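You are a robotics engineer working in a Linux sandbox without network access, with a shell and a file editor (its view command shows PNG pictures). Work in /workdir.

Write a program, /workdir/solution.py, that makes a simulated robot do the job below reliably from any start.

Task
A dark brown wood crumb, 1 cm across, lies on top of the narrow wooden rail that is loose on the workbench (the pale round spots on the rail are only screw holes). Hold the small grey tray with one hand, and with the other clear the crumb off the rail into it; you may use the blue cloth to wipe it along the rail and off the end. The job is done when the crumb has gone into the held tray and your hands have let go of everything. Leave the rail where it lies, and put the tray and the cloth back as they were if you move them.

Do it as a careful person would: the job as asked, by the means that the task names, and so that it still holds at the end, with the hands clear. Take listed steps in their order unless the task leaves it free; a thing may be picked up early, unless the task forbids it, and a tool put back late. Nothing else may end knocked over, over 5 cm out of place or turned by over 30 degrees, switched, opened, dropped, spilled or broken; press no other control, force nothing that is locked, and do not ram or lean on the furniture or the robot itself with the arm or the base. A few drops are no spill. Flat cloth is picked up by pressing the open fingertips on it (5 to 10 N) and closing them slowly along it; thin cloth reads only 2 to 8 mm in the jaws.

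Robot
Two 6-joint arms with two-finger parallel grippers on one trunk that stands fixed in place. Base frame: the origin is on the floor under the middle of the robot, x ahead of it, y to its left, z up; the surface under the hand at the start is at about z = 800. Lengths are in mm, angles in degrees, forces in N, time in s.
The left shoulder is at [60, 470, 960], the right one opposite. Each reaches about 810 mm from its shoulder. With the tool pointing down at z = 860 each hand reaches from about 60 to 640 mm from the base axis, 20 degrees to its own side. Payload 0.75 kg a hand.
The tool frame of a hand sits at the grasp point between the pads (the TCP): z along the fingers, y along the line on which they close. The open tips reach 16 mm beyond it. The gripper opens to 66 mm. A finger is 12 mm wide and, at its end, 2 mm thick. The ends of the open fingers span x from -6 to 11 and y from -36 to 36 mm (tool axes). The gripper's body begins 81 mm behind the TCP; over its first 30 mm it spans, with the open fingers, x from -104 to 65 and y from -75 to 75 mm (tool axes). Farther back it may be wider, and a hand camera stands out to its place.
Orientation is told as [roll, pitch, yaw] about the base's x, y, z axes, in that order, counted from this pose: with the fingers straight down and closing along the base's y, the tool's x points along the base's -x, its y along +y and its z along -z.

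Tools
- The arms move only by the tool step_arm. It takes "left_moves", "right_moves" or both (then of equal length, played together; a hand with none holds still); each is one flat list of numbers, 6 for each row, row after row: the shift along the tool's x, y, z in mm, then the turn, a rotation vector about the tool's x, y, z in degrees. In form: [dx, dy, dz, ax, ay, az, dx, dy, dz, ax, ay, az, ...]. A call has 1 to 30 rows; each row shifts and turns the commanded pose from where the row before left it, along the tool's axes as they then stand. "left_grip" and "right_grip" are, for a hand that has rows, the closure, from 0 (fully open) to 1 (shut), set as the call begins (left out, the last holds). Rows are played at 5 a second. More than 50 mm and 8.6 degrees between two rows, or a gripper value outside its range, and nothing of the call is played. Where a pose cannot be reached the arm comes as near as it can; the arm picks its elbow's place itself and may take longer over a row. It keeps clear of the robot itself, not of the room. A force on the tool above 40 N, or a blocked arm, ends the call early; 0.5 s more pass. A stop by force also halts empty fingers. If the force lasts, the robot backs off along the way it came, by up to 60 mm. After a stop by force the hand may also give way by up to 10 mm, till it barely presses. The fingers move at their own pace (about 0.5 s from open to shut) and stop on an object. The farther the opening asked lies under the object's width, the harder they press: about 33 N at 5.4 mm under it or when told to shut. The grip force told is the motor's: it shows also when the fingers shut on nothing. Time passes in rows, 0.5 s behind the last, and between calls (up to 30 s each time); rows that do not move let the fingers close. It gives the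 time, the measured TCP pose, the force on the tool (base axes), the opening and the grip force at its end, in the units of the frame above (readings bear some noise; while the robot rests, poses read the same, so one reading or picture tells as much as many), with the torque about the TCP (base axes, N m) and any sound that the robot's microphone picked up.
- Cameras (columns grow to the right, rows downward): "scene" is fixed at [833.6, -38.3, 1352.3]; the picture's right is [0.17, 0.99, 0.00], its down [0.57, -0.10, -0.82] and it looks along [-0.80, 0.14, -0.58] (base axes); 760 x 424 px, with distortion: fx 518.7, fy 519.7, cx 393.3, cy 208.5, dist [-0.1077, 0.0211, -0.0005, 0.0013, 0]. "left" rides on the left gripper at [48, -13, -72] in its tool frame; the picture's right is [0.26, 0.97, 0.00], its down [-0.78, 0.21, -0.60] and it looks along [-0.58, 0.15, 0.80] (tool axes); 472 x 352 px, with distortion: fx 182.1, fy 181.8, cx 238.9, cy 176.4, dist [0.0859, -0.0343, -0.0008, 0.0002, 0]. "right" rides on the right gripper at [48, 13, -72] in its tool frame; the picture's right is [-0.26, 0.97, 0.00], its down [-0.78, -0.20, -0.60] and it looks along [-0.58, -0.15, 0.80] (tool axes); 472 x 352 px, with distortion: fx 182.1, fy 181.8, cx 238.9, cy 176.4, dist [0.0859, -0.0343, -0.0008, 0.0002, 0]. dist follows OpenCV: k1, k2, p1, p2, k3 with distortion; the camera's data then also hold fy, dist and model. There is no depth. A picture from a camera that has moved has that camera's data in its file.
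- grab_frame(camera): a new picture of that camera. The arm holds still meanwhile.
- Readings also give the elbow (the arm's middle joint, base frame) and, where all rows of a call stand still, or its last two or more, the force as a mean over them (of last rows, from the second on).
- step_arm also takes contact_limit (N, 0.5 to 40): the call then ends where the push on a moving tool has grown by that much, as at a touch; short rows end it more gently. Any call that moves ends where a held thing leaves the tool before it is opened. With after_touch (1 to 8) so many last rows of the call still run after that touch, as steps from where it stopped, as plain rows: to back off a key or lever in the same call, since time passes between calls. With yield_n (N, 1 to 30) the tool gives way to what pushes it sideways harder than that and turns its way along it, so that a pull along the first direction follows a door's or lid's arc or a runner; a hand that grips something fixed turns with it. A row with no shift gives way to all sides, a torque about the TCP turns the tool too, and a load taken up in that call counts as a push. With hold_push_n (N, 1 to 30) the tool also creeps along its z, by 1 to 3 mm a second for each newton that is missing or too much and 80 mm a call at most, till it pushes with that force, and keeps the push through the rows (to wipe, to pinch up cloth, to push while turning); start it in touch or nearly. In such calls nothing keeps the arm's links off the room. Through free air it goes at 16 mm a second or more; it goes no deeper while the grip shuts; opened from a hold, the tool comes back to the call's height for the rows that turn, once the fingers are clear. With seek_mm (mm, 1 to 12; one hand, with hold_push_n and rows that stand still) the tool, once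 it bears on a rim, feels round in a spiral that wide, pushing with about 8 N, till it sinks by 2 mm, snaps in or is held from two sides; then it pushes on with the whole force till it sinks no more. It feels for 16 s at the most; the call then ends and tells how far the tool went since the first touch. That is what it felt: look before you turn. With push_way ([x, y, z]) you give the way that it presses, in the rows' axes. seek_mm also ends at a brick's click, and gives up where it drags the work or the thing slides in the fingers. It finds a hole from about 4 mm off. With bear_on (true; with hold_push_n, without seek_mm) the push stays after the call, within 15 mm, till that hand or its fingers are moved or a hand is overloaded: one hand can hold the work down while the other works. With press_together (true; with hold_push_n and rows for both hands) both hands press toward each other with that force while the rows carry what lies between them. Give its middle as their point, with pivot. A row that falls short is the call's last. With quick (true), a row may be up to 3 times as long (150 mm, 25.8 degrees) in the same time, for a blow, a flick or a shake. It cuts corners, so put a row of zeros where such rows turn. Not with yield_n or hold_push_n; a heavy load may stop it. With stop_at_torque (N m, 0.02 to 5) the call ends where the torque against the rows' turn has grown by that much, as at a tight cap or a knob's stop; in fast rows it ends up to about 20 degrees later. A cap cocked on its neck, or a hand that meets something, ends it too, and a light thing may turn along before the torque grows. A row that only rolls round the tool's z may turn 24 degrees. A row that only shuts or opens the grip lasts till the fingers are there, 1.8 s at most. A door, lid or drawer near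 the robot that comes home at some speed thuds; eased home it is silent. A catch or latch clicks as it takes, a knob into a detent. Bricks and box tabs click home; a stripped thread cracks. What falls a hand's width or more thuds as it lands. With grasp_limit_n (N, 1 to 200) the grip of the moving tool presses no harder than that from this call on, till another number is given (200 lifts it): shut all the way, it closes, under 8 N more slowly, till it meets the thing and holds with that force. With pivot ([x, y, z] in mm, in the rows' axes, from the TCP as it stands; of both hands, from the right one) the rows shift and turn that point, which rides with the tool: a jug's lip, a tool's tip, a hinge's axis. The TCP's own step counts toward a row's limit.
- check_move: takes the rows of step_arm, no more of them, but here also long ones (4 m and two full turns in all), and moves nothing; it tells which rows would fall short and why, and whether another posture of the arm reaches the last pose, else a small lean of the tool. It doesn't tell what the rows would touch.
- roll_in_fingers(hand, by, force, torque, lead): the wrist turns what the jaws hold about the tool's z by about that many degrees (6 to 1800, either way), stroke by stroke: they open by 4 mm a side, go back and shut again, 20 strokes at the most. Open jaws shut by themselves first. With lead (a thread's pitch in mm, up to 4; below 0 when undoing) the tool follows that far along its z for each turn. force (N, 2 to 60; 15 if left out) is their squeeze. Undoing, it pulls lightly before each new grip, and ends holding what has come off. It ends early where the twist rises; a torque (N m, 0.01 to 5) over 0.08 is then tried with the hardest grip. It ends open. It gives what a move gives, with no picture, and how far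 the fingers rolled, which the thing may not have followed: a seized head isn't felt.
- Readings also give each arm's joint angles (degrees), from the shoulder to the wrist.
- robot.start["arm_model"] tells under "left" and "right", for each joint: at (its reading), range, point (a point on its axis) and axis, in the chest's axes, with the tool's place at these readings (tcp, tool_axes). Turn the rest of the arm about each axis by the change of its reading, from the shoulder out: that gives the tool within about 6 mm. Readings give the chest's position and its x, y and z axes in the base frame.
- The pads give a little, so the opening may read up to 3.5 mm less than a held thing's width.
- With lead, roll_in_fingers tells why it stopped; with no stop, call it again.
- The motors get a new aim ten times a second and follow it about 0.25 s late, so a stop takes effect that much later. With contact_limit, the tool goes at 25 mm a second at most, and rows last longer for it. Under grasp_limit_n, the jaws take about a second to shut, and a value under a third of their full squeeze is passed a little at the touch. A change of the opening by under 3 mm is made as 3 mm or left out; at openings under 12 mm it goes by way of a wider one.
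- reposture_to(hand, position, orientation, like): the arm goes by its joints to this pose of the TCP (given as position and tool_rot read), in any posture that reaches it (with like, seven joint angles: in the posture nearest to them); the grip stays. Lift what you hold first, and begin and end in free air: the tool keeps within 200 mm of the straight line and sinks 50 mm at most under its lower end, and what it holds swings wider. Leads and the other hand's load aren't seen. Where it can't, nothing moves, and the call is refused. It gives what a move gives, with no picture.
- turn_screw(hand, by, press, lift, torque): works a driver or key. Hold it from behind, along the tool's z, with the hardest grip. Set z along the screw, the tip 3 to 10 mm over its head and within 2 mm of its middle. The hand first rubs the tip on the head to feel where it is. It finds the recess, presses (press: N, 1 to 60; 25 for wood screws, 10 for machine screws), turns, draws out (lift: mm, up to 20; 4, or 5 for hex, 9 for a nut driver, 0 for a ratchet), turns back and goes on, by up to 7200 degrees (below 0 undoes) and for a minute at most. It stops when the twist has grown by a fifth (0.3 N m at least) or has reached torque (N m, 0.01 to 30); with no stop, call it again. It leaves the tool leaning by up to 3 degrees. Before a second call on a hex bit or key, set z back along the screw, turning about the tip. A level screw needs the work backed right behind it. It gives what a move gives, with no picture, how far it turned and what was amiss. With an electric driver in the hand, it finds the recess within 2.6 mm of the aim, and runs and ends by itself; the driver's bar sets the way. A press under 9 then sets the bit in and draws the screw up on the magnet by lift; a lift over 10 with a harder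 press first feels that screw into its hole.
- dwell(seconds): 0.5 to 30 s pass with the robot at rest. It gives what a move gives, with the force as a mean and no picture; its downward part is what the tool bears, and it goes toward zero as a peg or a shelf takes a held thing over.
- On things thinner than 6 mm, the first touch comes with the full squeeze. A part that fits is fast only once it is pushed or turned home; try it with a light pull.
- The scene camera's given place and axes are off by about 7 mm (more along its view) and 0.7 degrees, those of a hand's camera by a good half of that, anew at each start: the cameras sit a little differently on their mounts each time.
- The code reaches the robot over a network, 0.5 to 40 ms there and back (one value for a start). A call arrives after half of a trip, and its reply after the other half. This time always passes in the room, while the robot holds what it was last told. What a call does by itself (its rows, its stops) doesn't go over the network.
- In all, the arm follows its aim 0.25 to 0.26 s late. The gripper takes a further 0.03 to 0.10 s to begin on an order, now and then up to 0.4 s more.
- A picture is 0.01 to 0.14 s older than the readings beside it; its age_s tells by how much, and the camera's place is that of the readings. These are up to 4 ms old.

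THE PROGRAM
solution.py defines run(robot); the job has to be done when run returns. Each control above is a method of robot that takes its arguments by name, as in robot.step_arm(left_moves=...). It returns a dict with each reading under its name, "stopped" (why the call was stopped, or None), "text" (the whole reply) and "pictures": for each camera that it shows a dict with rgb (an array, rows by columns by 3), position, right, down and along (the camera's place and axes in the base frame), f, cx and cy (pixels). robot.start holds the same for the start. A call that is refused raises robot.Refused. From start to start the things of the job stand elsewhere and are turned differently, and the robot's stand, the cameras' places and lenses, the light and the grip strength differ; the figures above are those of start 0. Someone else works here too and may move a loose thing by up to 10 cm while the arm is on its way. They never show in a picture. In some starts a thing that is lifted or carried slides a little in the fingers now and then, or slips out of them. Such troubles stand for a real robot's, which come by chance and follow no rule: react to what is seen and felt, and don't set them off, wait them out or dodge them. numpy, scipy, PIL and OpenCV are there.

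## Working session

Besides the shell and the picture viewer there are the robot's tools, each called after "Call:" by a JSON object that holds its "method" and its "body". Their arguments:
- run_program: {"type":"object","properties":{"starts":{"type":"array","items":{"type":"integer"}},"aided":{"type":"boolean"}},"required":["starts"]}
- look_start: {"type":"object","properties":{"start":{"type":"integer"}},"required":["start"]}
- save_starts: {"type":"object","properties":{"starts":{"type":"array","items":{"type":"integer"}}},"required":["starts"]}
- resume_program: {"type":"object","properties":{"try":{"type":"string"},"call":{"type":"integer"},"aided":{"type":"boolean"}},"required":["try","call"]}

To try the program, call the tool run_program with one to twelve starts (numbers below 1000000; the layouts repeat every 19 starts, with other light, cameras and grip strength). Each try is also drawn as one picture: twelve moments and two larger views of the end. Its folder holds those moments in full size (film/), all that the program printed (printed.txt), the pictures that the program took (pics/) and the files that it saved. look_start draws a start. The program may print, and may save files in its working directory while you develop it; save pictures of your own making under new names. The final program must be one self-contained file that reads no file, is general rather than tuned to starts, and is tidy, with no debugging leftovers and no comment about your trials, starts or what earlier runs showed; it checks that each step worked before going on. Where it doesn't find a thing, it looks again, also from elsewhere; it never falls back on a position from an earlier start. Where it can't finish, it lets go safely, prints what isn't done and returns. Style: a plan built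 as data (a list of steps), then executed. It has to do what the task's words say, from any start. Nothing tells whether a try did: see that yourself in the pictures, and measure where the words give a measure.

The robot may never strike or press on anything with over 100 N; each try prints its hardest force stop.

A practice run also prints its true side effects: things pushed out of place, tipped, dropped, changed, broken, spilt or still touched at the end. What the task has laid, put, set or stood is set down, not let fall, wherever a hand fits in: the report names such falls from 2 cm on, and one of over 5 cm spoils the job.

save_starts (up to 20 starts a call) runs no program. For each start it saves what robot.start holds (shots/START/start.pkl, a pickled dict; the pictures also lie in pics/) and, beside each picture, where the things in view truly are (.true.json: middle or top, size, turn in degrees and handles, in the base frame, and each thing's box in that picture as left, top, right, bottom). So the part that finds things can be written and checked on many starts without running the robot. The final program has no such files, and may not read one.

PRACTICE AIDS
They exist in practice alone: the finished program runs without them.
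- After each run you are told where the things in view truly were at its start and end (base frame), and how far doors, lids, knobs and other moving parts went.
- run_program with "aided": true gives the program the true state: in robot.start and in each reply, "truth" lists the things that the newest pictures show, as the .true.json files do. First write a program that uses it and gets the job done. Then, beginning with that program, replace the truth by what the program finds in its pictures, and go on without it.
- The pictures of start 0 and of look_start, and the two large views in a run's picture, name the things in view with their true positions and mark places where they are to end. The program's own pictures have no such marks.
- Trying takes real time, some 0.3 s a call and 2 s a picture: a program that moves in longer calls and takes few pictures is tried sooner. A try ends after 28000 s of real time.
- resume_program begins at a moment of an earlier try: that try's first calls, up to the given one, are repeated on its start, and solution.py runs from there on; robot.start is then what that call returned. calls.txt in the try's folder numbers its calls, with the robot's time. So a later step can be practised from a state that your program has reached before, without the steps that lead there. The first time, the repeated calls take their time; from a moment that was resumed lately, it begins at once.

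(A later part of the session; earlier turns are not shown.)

```bash
cd /workdir; cat dev/p3_vision.py
```

```text
# ---------------------------------------------------------------- finding things

def tray_ring():
    """Points round the tray's rim, counter-clockwise from above, and the outward direction at each."""
    points, outward = [], []
    half = TRAY[:2] / 2 - TRAY_CORNER
    for k, corner in enumerate(((1, 1), (-1, 1), (-1, -1), (1, -1))):
        centre = np.r_[half * corner, 0.0]
        for angle in 90 * k + np.arange(7.5, 90, 15):
            points.append(centre + TRAY_CORNER * way(angle))
            outward.append(way(angle))
        for run in np.arange(1.0, 2 * half[k % 2], 2.5):
            points.append(centre + TRAY_CORNER * way(90 * k + 90) + run * way(90 * k + 180))
            outward.append(way(90 * k + 90))
    return np.array(points), np.array(outward)


def fit_tray(view, guess, doubt, frame=None):
    """Fit the tray's outline to the picture. Returns the pose and the share of the outline in view that matched.

    `doubt` tells how far the guess may be off: three shifts and three turns, in the axes of `frame` or of
    the base. Height and tilt are fitted on the bench too, since a hand's readings are off by some degrees."""
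    frame, doubt = frame or Pose(guess.p, np.eye(3)), np.array(doubt, float)
    blue, red = view.rgb[..., 2], view.rgb[..., 0]
    signal = cv2.GaussianBlur(blue - np.exp(view.bench_tone[0]) * red, (0, 0), 0.8) / np.exp(view.bench_tone[2])
    signal = np.clip(np.maximum(signal, (blue - 215.0) / 80.0), 0.0, 0.3) * (view.blue < 1.0)
    ring, outward = tray_ring()
    rim, foot = ring + UP * (TRAY[2] - 0.5), ring - outward * TRAY_FLARE + UP * 1.5
    wall_seen = ((guess.local(view.origin) - rim) * (outward * TRAY[2] - UP * TRAY_FLARE)).sum(1) > 0
    outline = np.where(wall_seen[:, None], foot, rim)
    ahead = outline + 0.1 * np.cross(UP, outward)

    def moved(x):
        return frame @ Pose(x[:3], turn(x[3:])) @ frame.inverse() @ guess

    def seen_at(trials, points):
        return view.project(frame.at(frame.local(guess.at(points)) @ np.swapaxes(turn(trials[:, 3:]), 1, 2) + trials[:, None, :3]))

    # Coarse: a cloud of trial poses is drawn together round those that have tray inside and none outside.
    x, spread, random = np.zeros(6), np.diag(1.3 * doubt) ** 2, np.random.default_rng(0)
    for reach in (10.0, 7.0, 5.0, 3.5):
        trials = random.multivariate_normal(x, spread, 1200)
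        pixels = seen_at(trials, outline[::4])
        step = reach * outward_normals(pixels, seen_at(trials, ahead[::4]))
        soft = cv2.GaussianBlur(signal, (0, 0), reach / 2) / 0.3
        shown = view.shows(pixels - step) & view.shows(pixels + step)
        score = ((sample(soft, pixels - step) - sample(soft, pixels + step) - 0.3) * shown).sum(1) / (shown.sum(1) + 4)
        best = trials[np.argsort(0.002 * ((trials / doubt) ** 2).sum(1) - score)[:40]]
        x, spread = best.mean(0), 1.3 * np.cov(best.T)

    # Fine: least squares on the edges that lie near the outline.
    stiffness = np.diag(2.0 / doubt ** 2)
    for reach in (7.0, 4.5, 3.0):
        pixels = view.project(moved(x).at(outline))
        normals = outward_normals(pixels, view.project(moved(x).at(ahead)))
        found, strength = view.edges(signal, pixels, normals, reach)
        shown = view.shows(pixels + 2 * normals) & view.shows(pixels - 2 * normals)
        use = shown & view.shows(found) & (strength > 0.04)
        if use.sum() < 18:
            return guess, 0.0

        def misses(x):
            """Where a wall's outside shows but lies in the shade, the edge that is found is the rim's."""
            off = ((view.project(moved(x).at([outline[use], rim[use]])) - found[use]) * normals[use]).sum(-1)
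            return np.where(np.abs(off[0]) < np.abs(off[1]) + 1.0, off[0], off[1])

        for scale in (reach, reach / 2, reach / 3):
            miss = misses(x)
            J = np.column_stack([np.clip((misses(x + step) - miss) / 0.01, -20, 20) for step in 0.01 * np.eye(6)])
            weighted = J.T / (1 + (miss / scale) ** 2) ** 2 / (0.6 * reach) ** 2
            x = x - np.linalg.solve(weighted @ J + stiffness, weighted @ miss + stiffness @ x)
    return moved(x), (np.abs(misses(x)) < 1.5).sum() / max(shown.sum(), 30)


def search_tray(view, z=BENCH_Z):
    """Search the whole bench for a grey patch of the tray's size. Returns its rough pose, or None."""
    cell = 4.0
    grid = plane_grid(np.array([0.0, 0.0, z + TRAY[2] * 0.6]), 0, np.arange(120, 760, cell), np.arange(-400, 560, cell))
    pixels = view.project(grid)
    shown = view.shows(pixels)
    grey, bench = sample(view.grey, pixels) * shown, sample(view.bench, pixels) * shown
    span = np.arange(-26, 27) * cell
    best = np.full(grey.shape, -1.0), np.zeros(grey.shape)
    for heading in range(0, 180, 6):
        spots = plane_grid(np.zeros(3), -heading, span, span)
        beyond = np.maximum(np.abs(spots[..., 0]) - TRAY[0] / 2, np.abs(spots[..., 1]) - TRAY[1] / 2)
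        inner, ring = beyond < 0, (beyond > 6) & (beyond < 24)
        score = (cv2.filter2D(grey - bench, -1, inner / inner.sum(), borderType=cv2.BORDER_CONSTANT)
                 + cv2.filter2D(0.5 * bench - 1.5 * grey, -1, ring / ring.sum(), borderType=cv2.BORDER_CONSTANT))
        best = np.maximum(best[0], score), np.where(score > best[0], heading, best[1])
    peak = np.unravel_index(best[0].argmax(), grey.shape)
    log('search_tray', round(best[0][peak], 2), grid[peak], best[1][peak])
    return Pose(np.r_[grid[peak][:2], z], turn(UP * best[1][peak])) if best[0][peak] > 0.6 else None


def locate_tray(view, guess):
    """The tray near its expected pose, else wherever the picture shows it. Returns its pose, or None."""
    fits = [fit_tray(view, guess, (14, 14, 10, 2, 2, 7))]
    rough = search_tray(view, guess.p[2]) if fits[0][1] < 0.8 else None
    if rough:
        twist = wrap(2 * (rough.heading - guess.heading)) / 2
        fits.append(fit_tray(view, Pose(rough.p, turn(UP * twist) @ guess.R), (14, 14, 12, 2.5, 2.5, 12)))
    pose, share = max(fits, key=lambda fit: fit[1])
    log('locate_tray', [round(f[1], 2) for f in fits], pose.p, round(pose.heading, 1), 'tilt', np.degrees(pose.R[:2, 2]))
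    return pose if share > 0.55 and abs(pose.p[2] - guess.p[2]) < 45 else None


def locate_held_tray(view, guess):
    """The tray in the fingers, where it can only slide and turn along the pads. Returns its pose, or None."""
    pose, share = fit_tray(view, guess, (3.5, 1.5, 11, 1.5, 4, 1.5), Pose(view.hand.p, turn(UP * view.hand.heading)))
    log('held fit', round(share, 2))
    return pose if share > 0.5 else None


def cloth_round(view, point, reach):
    """The points within `reach` of `point` that the blue cloth is seen to cover. Only its largest patch counts."""
    grid = plane_grid(point + UP * 5.0, 0, *[np.arange(-reach, reach, 2.0)] * 2)
    pixels = view.project(grid)
    patches = ndimage.label(ndimage.binary_opening((sample(view.blue, pixels) > 1.05) & view.shows(pixels), np.ones((3, 3))))[0]
    sizes = np.bincount(patches.ravel(), minlength=2)[1:]
    return grid[(patches == sizes.argmax() + 1) & (sizes.max() > 50)]


class Rail:
    """The rail's top: a point on its middle line (the left end, if `end_seen`) and the heading to that end."""

    def __init__(self, end, heading, end_seen):
        self.end, self.heading, self.end_seen = end, heading, end_seen

    def at(self, back, across=0.0, up=0.0):
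        return self.end - way(self.heading) * back + way(self.heading + 90) * across + UP * up

    def shifted(self, by):
        return Rail(self.end + by, self.heading, self.end_seen)

    def local(self, point):
        return -(point - self.end) @ way(self.heading), (point - self.end) @ way(self.heading + 90)


def find_rail(view, z=BENCH_Z + RAIL[2]):
    """The longest narrow brown strip that has bench on both sides. Returns a Rail, or None."""
    cell = 1.5
    grid = plane_grid(np.array([0.0, 0.0, z]), 0, np.arange(220, 700, cell), np.arange(-700, 320, cell))
    pixels = view.project(grid)
    brown = ((sample(view.brown, pixels) > 0.5) & view.shows(pixels)).astype(np.uint8)
    brown = cv2.morphologyEx(brown, cv2.MORPH_OPEN, np.ones((4, 4), np.uint8))
    brown = cv2.morphologyEx(brown, cv2.MORPH_CLOSE, np.ones((13, 5), np.uint8))
    _, labels, stats, _ = cv2.connectedComponentsWithStats(brown)
    best, rail = 0.0, None
    for label in np.flatnonzero(stats[1:, cv2.CC_STAT_AREA] * cell ** 2 > 700) + 1:
        spots = grid[labels == label]
        axis = np.linalg.eigh(np.cov(spots[:, :2].T))[1][:, 1]
        heading = np.degrees(np.arctan2(axis[1], axis[0])) % 180
        strip = measure_strip(view, spots.mean(0), heading, np.ptp(spots @ way(heading)) / 2 + 40)
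        if strip and strip[0] > best:
            best, rail = strip
    return rail


def measure_strip(view, centre, heading, half_length):
    """Straighten a brown strip and find its left end. Returns (length, Rail), or None.

    It goes by the edge that is farther from the camera, since the rail's side shows along the other."""
    along, across = np.arange(-half_length, half_length, 1.0), np.arange(-55, 55.1, 0.5)
    blur = (view.origin[2] - centre[2]) / view.K[0, 0]
    for _ in range(3):
        pixels = view.project(plane_grid(centre, heading, along, across))
        shown = view.shows(pixels)
        brown, bench = sample(view.brown, pixels) * shown, sample(view.bench, pixels) * shown
        flank = np.r_[np.ones(8), np.zeros(9)][:, None] / 8
        rises, falls = (cv2.filter2D(bench, -1, k) * cv2.filter2D(brown, -1, k[::-1].copy()) for k in (flank, flank[::-1].copy()))
        low, high = across[rises[:130].argmax(0)], across[90 + falls[90:].argmax(0)]
        good = (rises[:130].max(0) > 0.5) & (falls[90:].max(0) > 0.5) & (high - low > 20) & (high - low < 80)
        if good.sum() < 20:
            return None
        inset = blur + RAIL_TOP_WIDTH / 2
        middle = low + inset if (view.origin - centre) @ way(heading + 90) > 0 else high - inset
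        slope, offset = least_squares(lambda x: x[0] * along[good] + x[1] - middle[good], [0.0, np.median(middle[good])], loss="cauchy").x
        centre, heading = centre + way(heading + 90) * offset, heading + np.degrees(np.arctan(slope))
    core = np.abs(across) < 9
    seen = shown[core].mean(0) > 0.5
    wood = ndimage.binary_opening(seen & (brown[core].sum(0) > 0.5 * shown[core].sum(0)), np.ones(7))
    if not wood.any():
        return None
    last = np.flatnonzero(wood)[-1]
    lit = sample(view.light, pixels)[core].mean(0) > -0.7
    end_seen = last + 9 < len(along) and seen[last + 2:last + 9].all() and (lit & seen)[last + 3:last + 30].any()
    return good.sum(), Rail(centre + way(heading) * (along[last] + 0.5 - blur), heading, bool(end_seen))


def rail_beside(view, rail, point):
    """The rail, shifted sideways so that its far edge is where a close picture shows it next to `point`."""
    back, across = rail.local(point)[0], np.arange(-25, -2, 0.5)
    pixels = view.project(plane_grid(rail.at(back), rail.heading, np.arange(-8, np.clip(back - 3, 0, 16)), across))
    wood, beyond = ((sample(mask, pixels) > 0.5) & view.shows(pixels) for mask in (view.brown, view.bench | view.grey))
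    fit = [wood[i:i + 6].mean(0) @ beyond[i - 6:i].mean(0) for i in range(6, len(across) - 6)]
    log('edge', round(max(fit)), across[6 + np.argmax(fit)] + 0.6 + RAIL_TOP_WIDTH / 2)
    if max(fit) < 5:
        return rail
    return rail.shifted(way(rail.heading + 90) * (across[6 + np.argmax(fit)] + 0.6 + RAIL_TOP_WIDTH / 2))


def dark_spots(view, grid, cell, ground, allowed):
    """Crumb-sized spots on a level grid that are darker than the `ground` round them.

    Returns (contrast, point) pairs, the best first."""
    pixels = view.project(grid)
    shown = view.shows(pixels) & ground
    light = sample(np.log(view.rgb.mean(2) + 6.0), pixels)
    weight = cv2.GaussianBlur(shown.astype(np.float32), (0, 0), 1.4 / cell)
    smooth = cv2.GaussianBlur(light * shown, (0, 0), 1.4 / cell) / np.maximum(weight, 1e-3)
    rows, columns = np.indices(light.shape)
    around = []
    for angle in range(0, 360, 30):
        spot = np.stack([columns, rows], -1) + way(angle)[:2] * 8.0 / cell
        around.append(np.where(sample(weight, spot) > 0.5, sample(smooth, spot), np.inf))
    count = np.isfinite(around).sum(0)
    lengthwise, streak = np.minimum(around[0], around[6]), np.maximum(around[:6], around[6:]).min(0)
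    level = np.take_along_axis(np.sort(around, 0), (count // 4)[None], 0)[0]
    level = np.minimum(level, np.minimum(lengthwise, streak) + 0.03)
    contrast = np.where(allowed & (weight > 0.7) & (count >= 6) & np.isfinite(lengthwise), level - smooth, 0.0)
    peaks = np.argwhere((contrast == ndimage.maximum_filter(contrast, int(14 / cell))) & (contrast > 0.03))
    spots = []
    for r, c in sorted(peaks, key=lambda rc: -contrast[tuple(rc)])[:4]:
        near = np.hypot(rows - r, columns - c) * cell < 5.5
        mass = np.clip(smooth[r, c] + 0.6 * contrast[r, c] - smooth, 0, None) * near * shown
        spots.append((float(contrast[r, c]), (grid * mass[..., None]).sum((0, 1)) / mass.sum()))
    return spots


def crumbs_on_rail(view, rail):
    cell = 0.7
    along, across = np.arange(-RAIL[0], 60, cell), np.arange(-30, 30, cell)
    along = along[view.inside(view.project(plane_grid(rail.end, rail.heading, along, np.zeros(1)))[0])]
    if len(along) < 40:
        return []
    grid = plane_grid(rail.at(0, 0, CRUMB_HEIGHT / 2), rail.heading, along, across)

    def within(margin):
        return (np.abs(across) < RAIL[1] / 2 - margin)[:, None] & (along < (-margin if rail.end_seen else 60))[None]

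    return dark_spots(view, grid, cell, within(0.5), within(3.0) & (sample(view.blue, view.project(grid)) < 0.25))


def covered(view, mask, grid, kernel):
    """Where a grid shows the pixels of `mask`, with the holes that are smaller than `kernel` filled in."""
    return cv2.morphologyEx((sample(mask, view.project(grid)) > 0.5).astype(np.uint8), cv2.MORPH_CLOSE, kernel) > 0


def crumbs_on_bench(view, point, rail, radius):
    """Dark spots round `point` that have bare bench all round them, or lie against a side or the end of the rail."""
    grid = plane_grid(point, rail.heading, *[np.arange(-radius - 14, radius + 14, 1.0)] * 2)
    ground = covered(view, view.bench, grid, np.ones((1, 19), np.uint8)) | covered(view, view.bench, grid, np.ones((19, 1), np.uint8))
    bare = ndimage.distance_transform_edt(ground | ~view.shows(view.project(grid))) > 11
    back, across = rail.local(grid)
    by_rail = (back > -22) & (np.abs(across) < 45)
    return dark_spots(view, grid, 1.0, ground, ground & (bare | by_rail) & (np.linalg.norm(grid - point, axis=-1) < radius))


def crumbs_near(view, point, rail, radius):
    """Dark spots on the rail round `point`, in a close picture."""
    cell = 0.6
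    grid = plane_grid(point, rail.heading, *[np.arange(-radius - 14, radius + 14, cell)] * 2)
    return dark_spots(view, grid, cell, sample(view.grey, view.project(grid)) < 0.5, np.linalg.norm(grid - point, axis=-1) < radius)


def crumb_in_tray(view, tray, blurred=False):
    """Whether a dark brown spot shows on the tray's floor. From afar it is `blurred` with the grey round it."""
    local = plane_grid(UP * (TRAY_WALL + CRUMB_HEIGHT / 2), 0, np.arange(-75, 75.0), np.arange(-55, 55.0))
    grid = tray.at(local)
    floor = covered(view, view.blue > 0.2, grid, cv2.getStructuringElement(cv2.MORPH_ELLIPSE, (19, 19)))
    floor &= (np.abs(local[..., :2]) < TRAY[:2] / 2).all(-1)
    spots = dark_spots(view, grid, 1.0, floor, floor)
    log('inside', [(round(c, 2), tray.local(p)[:2], round(float(sample(view.blue, view.project(p[None]))[0]), 2)) for c, p in spots[:3]])
    least, bluest = (0.5, 0.42) if blurred else (0.65, 0.33)
    return any(contrast > least and sample(view.blue, view.project(point[None]))[0] < bluest for contrast, point in spots)
```

```bash
cd /workdir; sed -n 1,350p dev/p4_job.py
```

```text
# ---------------------------------------------------------------- choosing poses

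TRAY_JAWS, SWEEP_JAWS, PINCH_JAWS = 34.0, 26.0, 19.0
TRAY_LIFT, TRAY_PITCH = 18.0, 6.0       # the tray when carried, and when held against the rail
CARRY_HEIGHT = 64.0                     # of a pinched crumb over the bench
WAITING_GAP = 48.0                      # between the rail's end and the tray, before the two are lined up
BLADE = np.array([3.6, -SWEEP_JAWS / 2, 0.0])   # the middle of the sweeping fingertip's edge, in tool axes
PINCH_LEAN, SLIDE_IN = 8.0, 19.0
RUN_UP, PUSH, SHORT_PUSH, FOLLOW_THROUGH = 13.0, 18.0, 11.0, 14.0
DROP = np.array([-32.0, 0.0, -22.0])    # where a pinched crumb is let go, in the axes of the tray's mouth
STAND_FRONT, STAND_TOP = 195.0, 865.0   # the robot's own stand


def hand_points(hand, width):
    """Points on the fingers and on the front of the gripper's body."""
    rings = ((-1.2, 8.4, 3.0, 0.0), (-5.0, 13.0, 10.0, -18.0), (-8.5, 18.0, 17.0, -38.0), (-13.0, 31.0, 23.0, -60.0))
    fingers = [[x, side * (width / 2 + y), z] for *xs, y, z in rings for x in xs for side in (-1, 1)]
    return hand.at(fingers + [[x, y, -97.0] for x in (-104, 0, 65) for y in (-75, -40, 0, 40, 75)])


def least_room(off):
    """The least distance to a box, from how far each point lies outside it on each axis; below zero if one is in it."""
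    return (np.linalg.norm(np.maximum(off, 0), axis=1) + np.minimum(off.max(1), 0)).min()


def room_for_hand(hand, width, rail):
    """The least distance from a hand at this pose to the rail and to the robot's stand."""
    points = hand_points(hand, width)
    back, across = rail.local(points)
    off_rail = np.column_stack([np.maximum(-back, back - RAIL[0]), np.abs(across) - RAIL[1] / 2, points[:, 2] - rail.end[2]])
    return min(least_room(off_rail), least_room(points[:, [0, 2]] - [STAND_FRONT, STAND_TOP]))


def room_between(one, other):
    """The least distance from either hand to the other's body."""
    return min(least_room(np.abs(a.local(hand_points(b, 0.0)) - [-19.5, 0.0, -147.0]) - [84.5, 75.0, 50.0])
               for a, b in ((one, other), (other, one)))


def tray_grips():
    """The ways to pinch one of the tray's walls, leaning along it, as poses in the tray's axes."""
    for wall in (0, 90, 180, 270):
        out, behind = (TRAY[1] / 2, 26.0) if wall % 180 else (TRAY[0] / 2, 10.0)
        for heading in (wall - 90, wall + 90):
            for lean in (34.0, 27.0):
                yield Pose(way(wall) * (out - 1.5) - way(heading) * behind + UP * (TRAY[2] - 22.0), leaning(heading, lean))


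def mouth_of(grip):
    """The middle of the rim that a gripping hand points to, with x leading out over it, in the tray's axes."""
    facing = 90.0 * round(grip.heading / 90.0)
    return Pose(way(facing) * TRAY / 2 + UP * TRAY[2], turn(UP * facing))


def waiting_pose(tray, grip, rail):
    """The lifted tray with its mouth toward the rail's end. It keeps the tilt that it showed on the bench."""
    mouth = tray @ mouth_of(grip)
    R = mouth.R @ turn(UP * wrap(rail.heading + 180 - mouth.heading))
    return Pose(np.r_[rail.at(-WAITING_GAP, 10.0)[:2], mouth.p[2] + TRAY_LIFT], R) @ mouth_of(grip).inverse()


def tethered_pose(tray, grip, rail, catch):
    """The lifted tray, turned toward the rail about the point `catch` of its wall, which stays in its place."""
    R = turn(UP * np.clip(wrap(rail.heading + 180 - (tray @ mouth_of(grip)).heading), -42.0, 42.0)) @ tray.R
    return Pose(tray.at(catch) - R @ catch + UP * TRAY_LIFT, R)


def choose_grip(arm, tray, home, rail, cloth):
    def merit(grip):
        hand = tray @ grip
        turning = abs(wrap(hand.heading - rail.heading - 180))
        if turning > 115:
            return -np.inf
        at_rail = (waiting_pose(tray, grip, rail) @ grip).shifted(-way(rail.heading) * WAITING_GAP)
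        ease = min(arm.ease(pose) for pose in (hand, backed_off(hand, 130), home @ grip, at_rail))
        worst = min(ease, 0.6 * min(room_for_hand(pose @ grip, TRAY_JAWS, rail) for pose in (tray, home)), 24.0)
        by_cloth = (np.linalg.norm(cloth - grip.p, axis=1) < 28).any()
        return worst + (worst > 0) * (abs(grip.p[1]) / 10 + 20 * grip.R[2, 0] - turning / 45 - 7 * by_cloth)

    grip = max(tray_grips(), key=merit)
    log('grip choice', grip.p, round((tray @ grip).heading), 'lean', round(np.degrees(np.arcsin(grip.R[2, 0]))), 'merit', round(merit(grip), 1))
    if merit(grip) <= 0:
        raise Setback("no wall of the tray can be taken")
    return grip


def backed_off(hand, by):
    return hand.shifted(-hand.R[:, 2] * by)


def way_round(start, goal, rail):
    """Tray poses that lead from `start` to `goal` round the rail's end, turning only well clear of it."""
    def leaving(pose):
        back, across = rail.local(pose.p)
        short = back + np.hypot(*TRAY[:2]) / 2 + 25.0
        if short < 5:
            return [pose]
        aside = way(rail.heading + 90) * np.sign(across) * 10.0 * (abs(across) > TRAY[1] / 2)
        return [pose, pose.shifted(aside + way(rail.heading) * short)]

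    return leaving(start) + leaving(goal)[::-1]


def behind_crumb(arm, crumb, rail):
    """The hand's pose for a push: one fingertip on the flat of the rail behind the crumb, the other in the air.

    The push is turned from the rail's line, as far as the arm allows, so as to bring the crumb to the middle."""
    across = rail.local(crumb)[1]
    for steer in np.clip(9.0 * (np.clip(across, -2.5, 2.5) - across), -36.0, 36.0) * np.array([1.0, 0.75, 0.5, 0.25]):
        heading = rail.heading + steer
        R = turn(way(heading - 90) * 28.0) @ leaning(heading + 90, 0)
        spot = crumb - way(heading) * RUN_UP - UP * CRUMB_HEIGHT / 2
        off = rail.local(spot)[1]
        hand = Pose(spot - way(heading + 90) * (off - np.clip(off, -5.0, 5.0)) / way(steer)[0] - R @ BLADE, R)
        if arm.ease(hand.shifted(UP * 55)) > 0:
            break
    return hand


def round_crumb(crumb, R):
    """The hand's pose for a pinch: the crumb between the fingertips, toward their lower corner."""
    pad = np.array([3.6 - 4.5 * R[2, 0], 0.0, -2.0])
    return Pose(np.r_[(crumb - R @ pad)[:2], crumb[2] - CRUMB_HEIGHT / 2], R)


def choose_pinch(arm, crumb, rail, other_hand):
    """Tool axes for a pinch, and the level way along which the fingers slide up to the crumb."""
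    if crumb[2] > rail.end[2]:
        return leaning(rail.heading, PINCH_LEAN), way(rail.heading)

    def merit(choice):
        twist, lean, sense = choice
        hand = round_crumb(crumb, leaning(rail.heading + twist, lean))
        start = hand.shifted(-way(hand.heading) * sense * SLIDE_IN)
        room = min(room_for_hand(hand, PINCH_JAWS, rail) + 6.0, room_for_hand(start, PINCH_JAWS, rail), room_between(hand, other_hand) / 3)
        worst = min(arm.ease(hand), arm.ease(start), arm.ease(start.shifted(UP * 55)), 2 * room, 16.0)
        return worst + (worst > 0) * (8.0 - abs(twist - 90) / 45 - abs(lean - PINCH_LEAN) / 8 + sense / 2)

    twist, lean, sense = max(product((-20, -5, 10, 25, 60, 90, 120), (-14, -6, 2, 10, 18, 26, 34), (-1, 1)), key=merit)
    log('pinch choice', twist, lean, sense, round(merit((twist, lean, sense)), 1), rail.local(crumb))
    if merit((twist, lean, sense)) < -8.0:
        raise Setback("the fingers do not get to the crumb")
    return leaning(rail.heading + twist, lean), way(rail.heading + twist) * sense


def choose_drop(arm, mouth, other_hand, rail):
    """Tool axes with which to reach into the held tray from its mouth, clear of the hand that holds it."""
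    def merit(choice):
        twist, lean = choice
        hand = Pose(mouth.at(DROP), leaning(mouth.heading + 180 + twist, lean))
        return min(arm.ease(hand), room_for_hand(hand, OPEN, rail), room_between(hand, other_hand), 30.0) - abs(twist) / 10 - lean / 8

    twist, lean = max(product((-45, -30, -15, 0, 15, 30, 45), (24, 29, 34)), key=merit)
    log('drop choice', twist, lean, round(merit((twist, lean)), 1))
    return leaning(mouth.heading + 180 + twist, lean) if merit((twist, lean)) > -12.0 else None


# ---------------------------------------------------------------- the job

LEFT_LOOKOUTS = [Pose([410, 270, 1060], leaning(-90, 45)), Pose([340, 140, 1040], leaning(-90, 35)),
                 Pose([480, 200, 1000], leaning(-70, 35)), Pose([400, 380, 1040], leaning(-90, 35))]
RIGHT_LOOKOUTS = [Pose([400, -160, 1020], leaning(90, 42)), Pose([460, -110, 990], leaning(90, 38)),
                  Pose([360, -260, 1000], leaning(90, 42)), Pose([350, -60, 1000], leaning(90, 38))]
CRUMB_LOOKOUTS = [(55, 0, 110), (90, 12, 60), (170, 0, 70), (30, 70, 100), (60, -60, 100), (-30, 20, 100), (190, 70, 90), (270, 0, 90)]
DOCK_LOOKOUTS = [(20, -10, 100), (5, 15, 115), (35, 0, 85)]
TRAY_FACTS = {"tray found", "tray held", "tray brought", "tray down", "tray at the end", "tray slid", "tray in the way", "tray aside"}
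CRUMB_FACTS = {"crumb found", "crumb fallen", "crumb held"}


class Job:
    """What is known so far, and the steps that add to it. `facts` holds what has been checked to be so."""

    def __init__(self, robot):
        self.robot = robot
        self.left, self.right = Arm(robot, "left"), Arm(robot, "right")
        self.left_eye, self.right_eye = HandCamera(self.left), HandCamera(self.right)
        self.facts = set()
        self.rail = self.crumb = None           # as the right hand sees them
        self.tray = None                        # as the left hand last saw it on the bench
        self.cloth = None                       # the cloth's points round it, in its axes
        self.catch = None                       # the point of its wall that the cloth hangs on, if any
        self.home = None                        # its pose before it was first taken
        self.facing = None                      # its heading at the last check, to tell its two ends apart
        self.in_hand = None                     # its pose in the left hand's axes
        self.skew = np.zeros(3)                 # from where the left hand takes it to be to where the right sees it
        self.specks = []                        # spots that were taken for the crumb in vain
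        self.dock_lookouts = cycle(DOCK_LOOKOUTS)

    @property
    def held_tray(self):
        return self.left.pose @ self.in_hand

    @property
    def mouth(self):
        return mouth_of(self.in_hand.inverse())

    # -- looking

    def look_at_rail(self, leeway=25.0):
        """A picture from the right hand. It also brings the rail's place up to date, if that is within `leeway`."""
        view = self.right_eye.look()
        rail = find_rail(view)
        log('rail', rail and (rail.end, round(rail.heading, 1), rail.end_seen))
        if rail and not rail.end_seen:
            rail = Rail(rail.at(rail.local(self.rail.end)[0]), rail.heading, True)
        if rail and apart(rail.end, self.rail.end) < leeway and abs(wrap(rail.heading - self.rail.heading)) < 5 + leeway / 5:
            self.rail = rail
        return view

    def follow_tray(self, tray, point, leeway):
        """Take over a closer sighting of the standing tray, unless its `point` or its heading is far off."""
        log('follow', tray and (tray.at(point) - self.tray.at(point), tray.heading - self.tray.heading))
        if not tray or apart(tray.at(point), self.tray.at(point)) > leeway or abs(wrap(tray.heading - self.tray.heading)) > leeway:
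            raise Setback("the tray is not where it was seen")
        self.tray = tray

    def sight_tray(self, view):
        """The held tray as the right hand's picture shows it."""
        levelled = turn(np.degrees(np.cross(self.tray.R[:, 2], UP))) @ self.held_tray.R
        tray = locate_tray(view, Pose(self.held_tray.p + self.skew, levelled))
        self.skew = tray.p - self.held_tray.p if tray else np.zeros(3)
        if not tray:
            raise Setback("the right hand does not see the tray")
        return tray

    def mouth_by_rail(self, view):
        """How the held tray's mouth stands to the rail's end: the gap, the offset across it, the twist."""
        mouth = self.sight_tray(view) @ self.mouth
        lift = 0.0 if "tray down" in self.facts else (self.held_tray @ self.mouth).p[2] - (self.tray @ self.mouth).p[2]
        back, across = self.rail.local(view.slide_to(mouth.p, BENCH_Z + TRAY[2] + lift))
        twist = wrap(mouth.heading - self.rail.heading - 180)
        log('MOUTH gap %.1f across %.1f twist %.1f' % (-back + across * np.radians(twist), across, twist))
        return -back + across * np.radians(twist), across, twist

    def spot_crumb(self, view, last=None):
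        """The middle of the crumb, on the rail or else on the bench, or None. A spot where it was `last` comes first."""
        def as_before(spot):
            return last is not None and apart(spot, last) < 15

        def untried(spot):
            return sum(apart(spot, speck) < 20 for speck in self.specks) < 2

        on_rail, on_bench = crumbs_on_rail(view, self.rail), []
        spots = [p for contrast, p in on_rail if contrast > (0.16 if self.rail.local(p)[0] > 12 else 0.28) and untried(p)]
        spots.sort(key=lambda p: self.rail.local(p)[0] < 8)
        if not spots or "crumb fallen" in self.facts:
            on_bench = crumbs_on_bench(view, np.r_[view.hand.p[:2], BENCH_Z + CRUMB_HEIGHT / 2], self.rail, 165.0)
            spots = [p for contrast, p in on_bench if contrast > (0.3 if as_before(p) else 0.55) and untried(p)]
        log('spots', [(round(c, 2), np.array(self.rail.local(p))) for c, p in on_rail[:3]], [(round(c, 2), p) for c, p in on_bench[:3]])
        return max(spots, key=as_before, default=None)

    def crumb_near(self, view, point, radius, may_be_hidden=False):
        """The crumb in a close picture. The fingers cast shadows there, so a spot counts more the nearer it is."""
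        spots = (crumbs_on_bench if "crumb fallen" in self.facts else crumbs_near)(view, point, self.rail, radius)
        log('near', [(round(c, 2), p - point) for c, p in spots[:2]])
        spots = [(contrast - 0.12 * apart(spot, point) / radius, spot) for contrast, spot in spots]
        merit, spot = max(spots + [(0.11, None)], key=lambda spot: spot[0])
        if spot is None and not may_be_hidden:
            raise Setback("the crumb has moved")
        return point if spot is None else spot

    def look_into_tray(self, view):
        """Look for the crumb in the held tray: with the left hand, then in this picture from the right."""
        if crumb_in_tray(self.check_tray_held(), self.held_tray) or crumb_in_tray(view, self.sight_tray(view)):
            self.facts.add("crumb in tray")

    def check_tray_held(self):
        """Measure how the tray sits in the left hand; it may have slid, or slipped out. Returns the picture."""
        view = self.left_eye.look()
        if self.left.width < 0.8:
            self.facts -= TRAY_FACTS
            self.facing += wrap(self.held_tray.heading - self.facing) / 2
            raise Setback("the tray is not in the hand")
        tray = locate_held_tray(view, view.hand @ self.in_hand)
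        if tray:
            self.in_hand = view.hand.inverse() @ tray
        grip, self.facing = self.in_hand.inverse(), self.held_tray.heading
        log('in hand', bool(tray), 'width', self.left.width, grip.p, 'lean %.1f' % np.degrees(np.arcsin(grip.R[2, 0])))
        if grip.p[2] > TRAY[2] - 13.0 or not 15 < np.degrees(np.arcsin(grip.R[2, 0])) < 46:
            self.facts.add("tray slid")
            raise Setback("the tray has slid in the fingers")
        return view

    def check_tray_home(self, view, leeway):
        """The standing tray as this picture shows it, if it is within `leeway` of its old place."""
        tray = locate_tray(view, self.home)
        if not tray or apart(tray.p, self.home.p) > leeway or abs(wrap(tray.heading - self.home.heading)) > leeway * 2 / 3:
            self.facts.discard("tray back")
            raise Setback("the tray does not stand as it stood")
        return tray

    def check_crumb_held(self):
        if self.right.width < 1.5:
            self.facts -= CRUMB_FACTS
            raise Setback("the crumb has slipped out of the fingers")

    # -- moving

    def look_from(self, back, across, height):
        """Look down from so high over the rail, with the open fingers to either side of it."""
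        self.right.rise(75.0)
        if self.right.width < OPEN - 5:
            self.right.grip(OPEN)
        self.right.move(Pose(self.rail.at(back, across, height), leaning(self.rail.heading, 30)))
        return self.look_at_rail(120.0)

    def make_room(self):
        """Take the right hand back along the rail, away from the tray."""
        if self.rail.local(self.right.pose.p)[0] < 150:
            self.right.rise(75.0)
            self.right.move(Pose(self.rail.at(180, 0, 90), leaning(self.rail.heading, 25)))

    def move_tray(self, goal, pace):
        self.left.move(goal @ self.in_hand.inverse(), pace, about=self.in_hand.p)

    def leave_rail_end(self):
        if "tray down" in self.facts:
            self.facts -= {"tray down", "tray at the end"}
            self.left.move(self.left.pose.shifted(way(self.rail.heading) * 14 + UP * 10), pace=4.0)

    def release_tray(self):
        self.left.touch_down(56.0)
        self.left.grip(TRAY_JAWS)
        self.facts -= TRAY_FACTS
        self.left.move(backed_off(self.left.pose, 55).shifted(UP * 5), pace=8.0)

    def carry_tray(self, goal):
        self.leave_rail_end()
        start = Pose(np.r_[self.held_tray.p[:2], goal.p[2]], self.held_tray.R)
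        for pose in way_round(start, goal, self.rail):
            self.move_tray(pose, 10.0)
        self.check_tray_held()

    def come_down(self, pose_for):
        """Bring the right hand down to `pose_for(crumb)` in two looks. Returns the lower one's picture."""
        self.right.move(pose_for(self.crumb).shifted(UP * 55), pace=18.0)
        before, self.crumb = self.crumb, self.spot_crumb(self.look_at_rail(), self.crumb)
        if self.crumb is None or abs(self.crumb[2] - before[2]) > RAIL[2] / 2:
            self.specks.append(before)
            self.facts -= CRUMB_FACTS
            raise Setback("the crumb is not where it was seen")
        if apart(self.crumb, before) > 30:
            raise Setback("the crumb has moved")
        for _ in range(2):
            self.right.move(pose_for(self.crumb).shifted(UP * 18), pace=10.0)
            view = self.right_eye.look()
            before, self.crumb = self.crumb, self.crumb_near(view, self.crumb, 11.0)
            if "crumb fallen" not in self.facts:
```

```bash
cd /workdir; sed -n 351,700p dev/p4_job.py; cat dev/t_off.py
```

```text
                self.rail = rail_beside(view, self.rail.shifted(self.crumb - before), self.crumb)
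                log('ACROSS %.1f' % self.rail.local(self.crumb)[1])
            if abs(wrap(pose_for(self.crumb).heading - self.right.goal.heading)) < 10:
                break
        self.right.glide(pose_for(self.crumb).p + UP * 14 - self.right.goal.p)
        self.right.touch_down(36.0)
        return view

    def slide(self, edge, point, ways, height):
        """Slide the fingertips' point `edge` up to `point`, along the level `ways` only, and keep it down at `height`."""
        for _ in range(5):
            tip = self.right.pose.at(edge)
            miss, lift = sum(along * ((point - tip) @ along) for along in ways), max(tip[2] - height - 0.3, 0.0)
            log('slide', miss, '%.1f' % (tip[2] - height))
            if np.linalg.norm(miss) < 1.2 and lift < 0.6:
                break
            self.right.glide(miss * 0.85 - UP * lift)

    def line_up(self, crumb, edge, aside, height):
        """Bring `edge` in line with the crumb. Returns the crumb's place, which is looked at anew after a longer slide."""
        for _ in range(3):
            miss = (crumb - self.right.pose.at(edge)) @ aside
            self.slide(edge, crumb, [aside], height)
            if abs(miss) < 4.0:
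                break
            crumb = self.crumb_near(self.right_eye.look(), crumb, 9.0, may_be_hidden=True)
        return crumb

    # -- the steps

    def find_rail(self):
        for lookout in RIGHT_LOOKOUTS:
            self.right.move(lookout)
            self.rail = find_rail(self.right_eye.look())
            if self.rail and self.rail.end_seen:
                self.look_from(90, 0, 100)
                return self.facts.add("rail found")
        raise Setback("the rail's end is not to be seen")

    def find_tray(self):
        self.make_room()
        self.left.rise(90.0)
        if self.left.width < OPEN - 5:
            self.left.grip(OPEN)
        for lookout in LEFT_LOOKOUTS:
            self.left.move(lookout)
            tray = search_tray(self.left_eye.look())
            if tray:
                self.left.move(Pose(tray.p + [0, 85, 150], leaning(-90, 32)))
                view = self.left_eye.look()
                tray = locate_tray(view, tray)
            if tray:
                flipped = self.facing is not None and abs(wrap(tray.heading - self.facing)) > 90
                self.tray = Pose(tray.p, tray.R @ turn(UP * (180 if flipped else 0)))
                self.facing, self.cloth = self.tray.heading, self.tray.local(cloth_round(view, tray.p, 130.0))
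                touching = self.cloth[(np.abs(self.cloth[:, :2]) < TRAY[:2] / 2 + 5.5).all(1)]
                if len(touching) and not self.home:
                    self.catch = touching.mean(0)
                    self.facts.add("tray caught")
                return self.facts.add("tray found")
        raise Setback("the tray is not to be seen")

    def take_tray(self):
        grip = choose_grip(self.left, self.tray, self.home or self.tray, self.rail, self.cloth)
        self.facts.discard("tray found")
        for distance, leeway in ((130, 35.0), (55, 15.0), (0, 9.0)):
            self.left.move(backed_off(self.tray @ grip, distance), pace=20.0 if distance else 7.0)
            view = self.left_eye.look()
            tray = locate_tray(view, self.tray) if distance else fit_tray(view, self.tray, (8, 8, 4, 1.5, 1.5, 8))[0]
            self.follow_tray(tray, grip.p, leeway)
            if self.left.width > TRAY_JAWS + 5:
                self.left.grip(TRAY_JAWS)
        self.home = self.home or self.tray
        self.left.grip(0.0, wait=5)
        self.in_hand = grip.inverse()
        self.facts |= {"tray found", "tray held"}
        self.left.move(self.left.pose.shifted(UP * TRAY_LIFT), pace=4.0)
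        self.check_tray_held()

    def set_tray_down(self):
        """Level the tray and let go of it, right where it is."""
        self.make_room()
        self.leave_rail_end()
        level = self.tray.R @ turn(UP * (self.held_tray.heading - self.tray.heading))
        self.move_tray(Pose(self.held_tray.p + UP * 6, level), 4.0)
        self.release_tray()

    def bring_tray(self):
        """A tray that is caught on the cloth stays over its place, since it would drag the cloth along."""
        if "tray caught" in self.facts:
            self.carry_tray(tethered_pose(self.home, self.in_hand.inverse(), self.rail, self.catch))
        else:
            self.carry_tray(waiting_pose(self.tray, self.in_hand.inverse(), self.rail))
        self.facts.add("tray brought")

    def move_tray_aside(self):
        self.right.rise(110.0)
        self.move_tray(self.held_tray.shifted(way(self.rail.heading) * 85.0), 8.0)
        self.facts -= {"tray brought", "tray in the way"}
        self.facts.add("tray aside")
        self.check_tray_held()

    def find_crumb(self):
        for lookout in CRUMB_LOOKOUTS:
            view = self.look_from(*lookout)
            if "crumb touched" in self.facts and lookout[0] < 60 and "tray aside" not in self.facts:
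                self.look_into_tray(view)
            if "crumb in tray" in self.facts:
                return
            self.crumb = self.spot_crumb(view)
            if self.crumb is not None and self.crumb[2] > self.rail.end[2]:
                self.facts.discard("tray aside")
                return self.facts.add("crumb found")
            if self.crumb is not None and "tray down" not in self.facts:
                if (np.abs(self.held_tray.local(self.crumb - self.skew)[:2]) < TRAY[:2] / 2 + 38.0).all():
                    self.facts.add("tray in the way")
                return self.facts.update({"crumb found", "crumb fallen"})
            if "tray down" in self.facts and (self.crumb is not None or lookout[0] > 100):
                self.facts.discard("tray brought")
                raise Setback("the crumb is neither on the rail nor in the tray")
        self.specks = []
        if "tray aside" in self.facts:
            self.facts -= {"tray aside", "tray in the way"}
        else:
            self.facts.add("tray in the way")
        raise Setback("the crumb is not to be seen")

    def set_tray_to_end(self):
        """The right camera sees both the rail's end and the tray, and so guides the left hand."""
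        view = self.look_from(*next(self.dock_lookouts))
        self.facts.discard("tray brought")
        for _ in range(4):
            gap, across, twist = self.mouth_by_rail(view)
            mouth = self.held_tray @ self.mouth
            level = (self.tray @ self.mouth).R @ turn(UP * wrap(mouth.heading - twist - (self.tray @ self.mouth).heading))
            goal = mouth.p - way(self.rail.heading) * (gap - 16.0) - way(self.rail.heading + 90) * across
            goal = Pose(np.r_[goal[:2], (self.tray @ self.mouth).p[2] + 14.0], level @ turn([0, TRAY_PITCH, 0]))
            if apart(goal.p, mouth.p) < 7 and np.linalg.norm(turn_of(goal.R.T @ mouth.R)) < 3:
                break
            self.move_tray(goal @ self.mouth.inverse(), 6.0)
            view = self.look_at_rail()
        else:
            raise Setback("the tray does not line up with the rail")
        self.facts.add("tray down")
        self.left.touch_down(56.0)
        for _ in range(3):
            gap, across, _ = self.mouth_by_rail(self.look_at_rail())
            sideways = np.clip(across, -gap / 2, gap / 2) if gap > 5 else 0.0
            if gap > 0.5:
                self.left.glide(-way(self.rail.heading) * min(gap + 1.0, 25.0) - way(self.rail.heading + 90) * sideways)
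            if gap < 5:
                self.check_tray_held()
                return self.facts.update({"tray brought", "tray at the end"})
        raise Setback("the tray does not come up to the rail's end")

    def sweep_crumb(self):
        """A few short pushes toward the rail's end, with a look before each. The last goes over the end."""
        self.right.rise(75.0)
        self.right.grip(SWEEP_JAWS)
        view = self.come_down(lambda crumb: behind_crumb(self.right, crumb, self.rail))
        ahead, aside = way(self.right.goal.heading - 90), way(self.right.goal.heading)
        steer, touch = wrap(self.right.goal.heading - 90 - self.rail.heading), self.right.pose.at(BLADE)[2]
        expected, view = view.slide_to(self.crumb, touch + 1.2), self.right_eye.look()
        crumb = self.crumb_near(view, expected, 11.0)
        rail = rail_beside(view, self.rail.shifted(crumb - self.crumb), crumb)
        self.facts.add("crumb touched")
        for pushes in range(3):
            back, across = rail.local(crumb)
            log('TOUCH', crumb - self.right.pose.at(BLADE), 'steer %.0f back %.1f across %.1f' % (steer, back, across))
            push = PUSH if abs(steer) < 15 and abs(across) < 4.5 else SHORT_PUSH
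            drift = np.tan(np.radians(steer))
            last = back < push + 12 and abs(across + back * drift) < 8
            if pushes and not last and abs(across + push * drift) > max(4.0, abs(across) - 1.0):
                break
            crumb = self.line_up(crumb, BLADE, aside, touch)
            self.check_tray_held()
            run_up = (crumb - self.right.pose.at(BLADE)) @ ahead
            if last:
                self.facts.discard("crumb found")
                self.right.glide(ahead * (run_up + back + FOLLOW_THROUGH), pace=12.0)
                break
            self.right.glide(ahead * (run_up + push), pace=5.0)
            self.right.glide(-ahead * 9.0)
            self.crumb = crumb + ahead * push - rail.end + self.rail.end
            view = self.right_eye.look()
            crumb = self.crumb_near(view, crumb + ahead * push, 14.0)
            rail = rail_beside(view, rail, crumb)
            self.crumb = crumb - rail.end + self.rail.end
        self.right.move(self.right.pose.shifted(UP * 25), pace=6.0)
        if "crumb found" not in self.facts:
            self.look_into_tray(self.right_eye.look())

    def pinch_crumb(self):
        """Touch down short of the crumb, slide the fingertips to either side of it, and close them gently."""
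        self.right.rise(75.0)
        self.right.grip(PINCH_JAWS)
        R, ahead = choose_pinch(self.right, self.crumb, self.rail, self.left.pose)
        view = self.come_down(lambda crumb: round_crumb(crumb, R).shifted(-ahead * SLIDE_IN))
        touch = self.right.pose.p[2]
        crumb = self.crumb_near(self.right_eye.look(), view.slide_to(self.crumb, touch + 1.2), 8.0, may_be_hidden=True)
        crumb = self.line_up(crumb, np.zeros(3), R[:, 1], touch)
        self.facts.add("crumb touched")
        self.slide(np.zeros(3), round_crumb(crumb, R).p, [ahead, R[:, 1]], touch)
        log('PINCH %.1f' % (self.right.pose.p[2] - touch), 'miss', (round_crumb(crumb, R).p - self.right.pose.p) @ R, self.right_eye.look() and '')
        for _ in range(3):
            self.right.grip(0.0, force=5.0, wait=6)
            if self.right.width < 10.0:
                break
            self.right.glide(UP * 1.0, turn_back=False)
        if not 1.5 < self.right.width < 10.0:
            self.specks.append(self.crumb)
            self.right.grip(PINCH_JAWS)
            self.facts -= CRUMB_FACTS
            raise Setback("the fingers have missed the crumb")
        self.right.grip(0.0, force=2.0)
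        self.facts.add("crumb held")
        self.right.move(self.right.pose.shifted(UP * 12), pace=3.0)
        self.right.rise(CARRY_HEIGHT)
        if "tray aside" in self.facts:
            self.right.move(Pose(self.rail.at(20, 0, CARRY_HEIGHT - RAIL[2]), leaning(self.rail.heading, 26)), pace=10.0)
            self.facts -= {"tray aside", "tray in the way"}

    def set_crumb_in_tray(self):
        """Carry the crumb low to the tray's mouth, look, and reach in."""
        mouth = (self.held_tray @ self.mouth).shifted(self.skew)
        R = choose_drop(self.right, mouth, self.left.pose, self.rail)
        if R is None:
            self.facts -= {"tray caught", "tray brought"}
            raise Setback("the right hand does not get into the tray")
        self.right.rise(CARRY_HEIGHT)
        self.right.move(Pose(np.r_[mouth.at([20.0, 0.0, 0.0])[:2], BENCH_Z + CARRY_HEIGHT + 8.0], R), pace=12.0)
        mouth = self.sight_tray(self.right_eye.look()) @ self.mouth
        self.check_tray_held()
        for up in (34.0, 0.0):
            self.check_crumb_held()
            self.right.move(Pose(mouth.at(DROP) + UP * up, R), pace=6.0)
        self.right.grip(15.0)
        self.facts -= CRUMB_FACTS
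        self.right.move(backed_off(self.right.pose, 60).shifted(UP * 15), pace=8.0)
        self.look_into_tray(self.right_eye.look())

    def put_tray_back(self):
        self.make_room()
        self.carry_tray(self.home.shifted(UP * TRAY_LIFT))
        self.move_tray(self.home.shifted(UP * 10), 3.0)
        self.release_tray()
        self.check_tray_home(self.left_eye.look(), 15.0)
        self.facts.add("tray back")

    def check_crumb(self):
        self.left.rise(70.0)
        self.left.grip(OPEN)
        for heading in (-90, -125, -55):
            lookout = Pose(self.home.p - way(heading) * 70 + UP * 100, leaning(heading, 28))
            if self.left.ease(lookout) > 0:
                self.left.move(lookout)
                view = self.left_eye.look()
                if crumb_in_tray(view, self.check_tray_home(view, 28.0), blurred=True):
                    return self.facts.add("crumb seen")
        self.facts -= {"crumb in tray", "tray back"}
        raise Setback("the crumb does not show in the tray")

    def clear_hands(self):
        for arm in (self.right, self.left):
            arm.rise(170.0)
            arm.grip(OPEN)
        self.facts.add("hands clear")

    def take_stock(self):
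        """After a setback: find out what the hands still hold."""
        reply = self.robot.dwell(seconds=0.5)
        self.left.read(reply)
        self.right.read(reply)
        for fact, check in (("crumb held", self.check_crumb_held), ("tray held", self.check_tray_held)):
            try:
                if fact in self.facts and "tray slid" not in self.facts:
                    check()
            except Setback as setback:
                print("Setback:", setback)

    def let_go(self):
        """Give up safely: set down what is held, and lift the hands."""
        def set_crumb_down():
            self.right.move(Pose(self.rail.at(60, 0, 20), leaning(self.rail.heading - 5, 14)), pace=8.0)
            self.right.touch_down(36.0)
            self.right.grip(PINCH_JAWS)

        for fact, action in (("crumb held", set_crumb_down), ("tray held", self.put_tray_back), ("tray held", self.set_tray_down)):
            try:
                if fact in self.facts:
                    action()
            except (Setback, self.robot.Refused) as setback:
                print("Setback:", setback)
        for arm in (self.right, self.left):
            try:
                arm.rise(170.0)
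            except (Setback, self.robot.Refused) as setback:
                print("Setback:", setback)


# A step is due when all the facts under `given` hold and none under `unless`. The first step that is due
# is done next, so after a setback the plan goes on from wherever the checks have put it.
Step = namedtuple("Step", "name action given unless tries")
PLAN = [
    Step("find the rail", Job.find_rail, [], ["rail found"], 2),
    Step("set the slid tray down", Job.set_tray_down, ["tray slid"], [], 8),
    Step("find the tray", Job.find_tray, [], ["tray found", "tray back"], 12),
    Step("take hold of the tray", Job.take_tray, [], ["tray held", "tray back"], 12),
    Step("bring the tray to the rail", Job.bring_tray, [], ["tray brought", "tray aside", "crumb in tray"], 14),
    Step("move the tray out of the way", Job.move_tray_aside, ["tray in the way"], ["tray aside"], 4),
    Step("find the crumb", Job.find_crumb, [], ["crumb found", "crumb in tray"], 12),
    Step("pick up the fallen crumb", Job.pinch_crumb, ["crumb fallen"], ["crumb held"], 10),
    Step("pick the crumb off the rail", Job.pinch_crumb, ["tray caught", "crumb found"], ["crumb held"], 10),
    Step("set the crumb in the tray", Job.set_crumb_in_tray, ["crumb held"], [], 8),
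    Step("hold the tray against the rail's end", Job.set_tray_to_end, [], ["tray at the end", "crumb in tray"], 8),
    Step("sweep the crumb into the tray", Job.sweep_crumb, [], ["crumb in tray"], 15),
    Step("put the tray back", Job.put_tray_back, [], ["tray back"], 8),
    Step("see that the crumb is still in the tray", Job.check_crumb, [], ["crumb seen"], 4),
    Step("clear the hands", Job.clear_hands, [], ["hands clear"], 3),
]
GOALS = {"crumb in tray": "The crumb is not in the tray.", "tray back": "The tray is not known to be back in its place."}


def run(robot):
    job, tried = Job(robot), Counter()
    while True:
        due = [step for step in PLAN if job.facts.issuperset(step.given) and job.facts.isdisjoint(step.unless)]
        if not due:
            print("Done: the crumb is in the tray, and the tray is back in its place.")
            return
        step = due[0]
        tried[step.name] += 1
        if tried[step.name] > step.tries:
            job.let_go()
            print("Not done: could not %s." % step.name, *[lack for fact, lack in GOALS.items() if fact not in job.facts])
            return
        log('STEP', step.name)
        try:
            step.action(job)
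        except (Setback, robot.Refused) as setback:
            log('SETBACK', setback)
            print("Setback (%s): %s" % (step.name, setback))
            job.take_stock()

# ---- dev harness: move the crumb off centre first, then do the job
job_run = run
def run(robot):
    rng = np.random.default_rng(int(abs(robot.start['right_position'][0]) * 10) + SEED)
    job = Job(robot); A = job.right
    job.left.move(Pose([380, 270, 1060], leaning(-90, 30)))
    job.find_rail(); job.in_hand = Pose([0, 0, 300.], np.eye(3))
    try:
        job.find_crumb(); job.pinch_crumb()
        back, across, twist = rng.uniform(15, 140), rng.choice([-1, 1]) * rng.uniform(6.5, 9.5), rng.uniform(-15, 45)
        log('PRELUDE', round(back), round(across, 1), round(twist))
        R = leaning(job.rail.heading + twist, 8)
        A.move(Pose(job.rail.at(back, across, 24), R), pace=10.0)
        v = A and job.right_eye.look(); rail = rail_beside(v, job.rail, job.rail.at(back))
        A.move(Pose(rail.at(back, across, 14) - R @ [3, 0, 0], R), pace=6.0)
        A.touch_down(36.0); A.grip(16.0); A.rise(90)
    except Setback as e:
        log('PRELUDE failed', e); job.take_stock()
    A.grip(OPEN)
    job.facts, job.in_hand, job.specks = set(), None, []
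    globals()['Job'] = lambda robot: job
    job_run(robot)
SEED = 1
```

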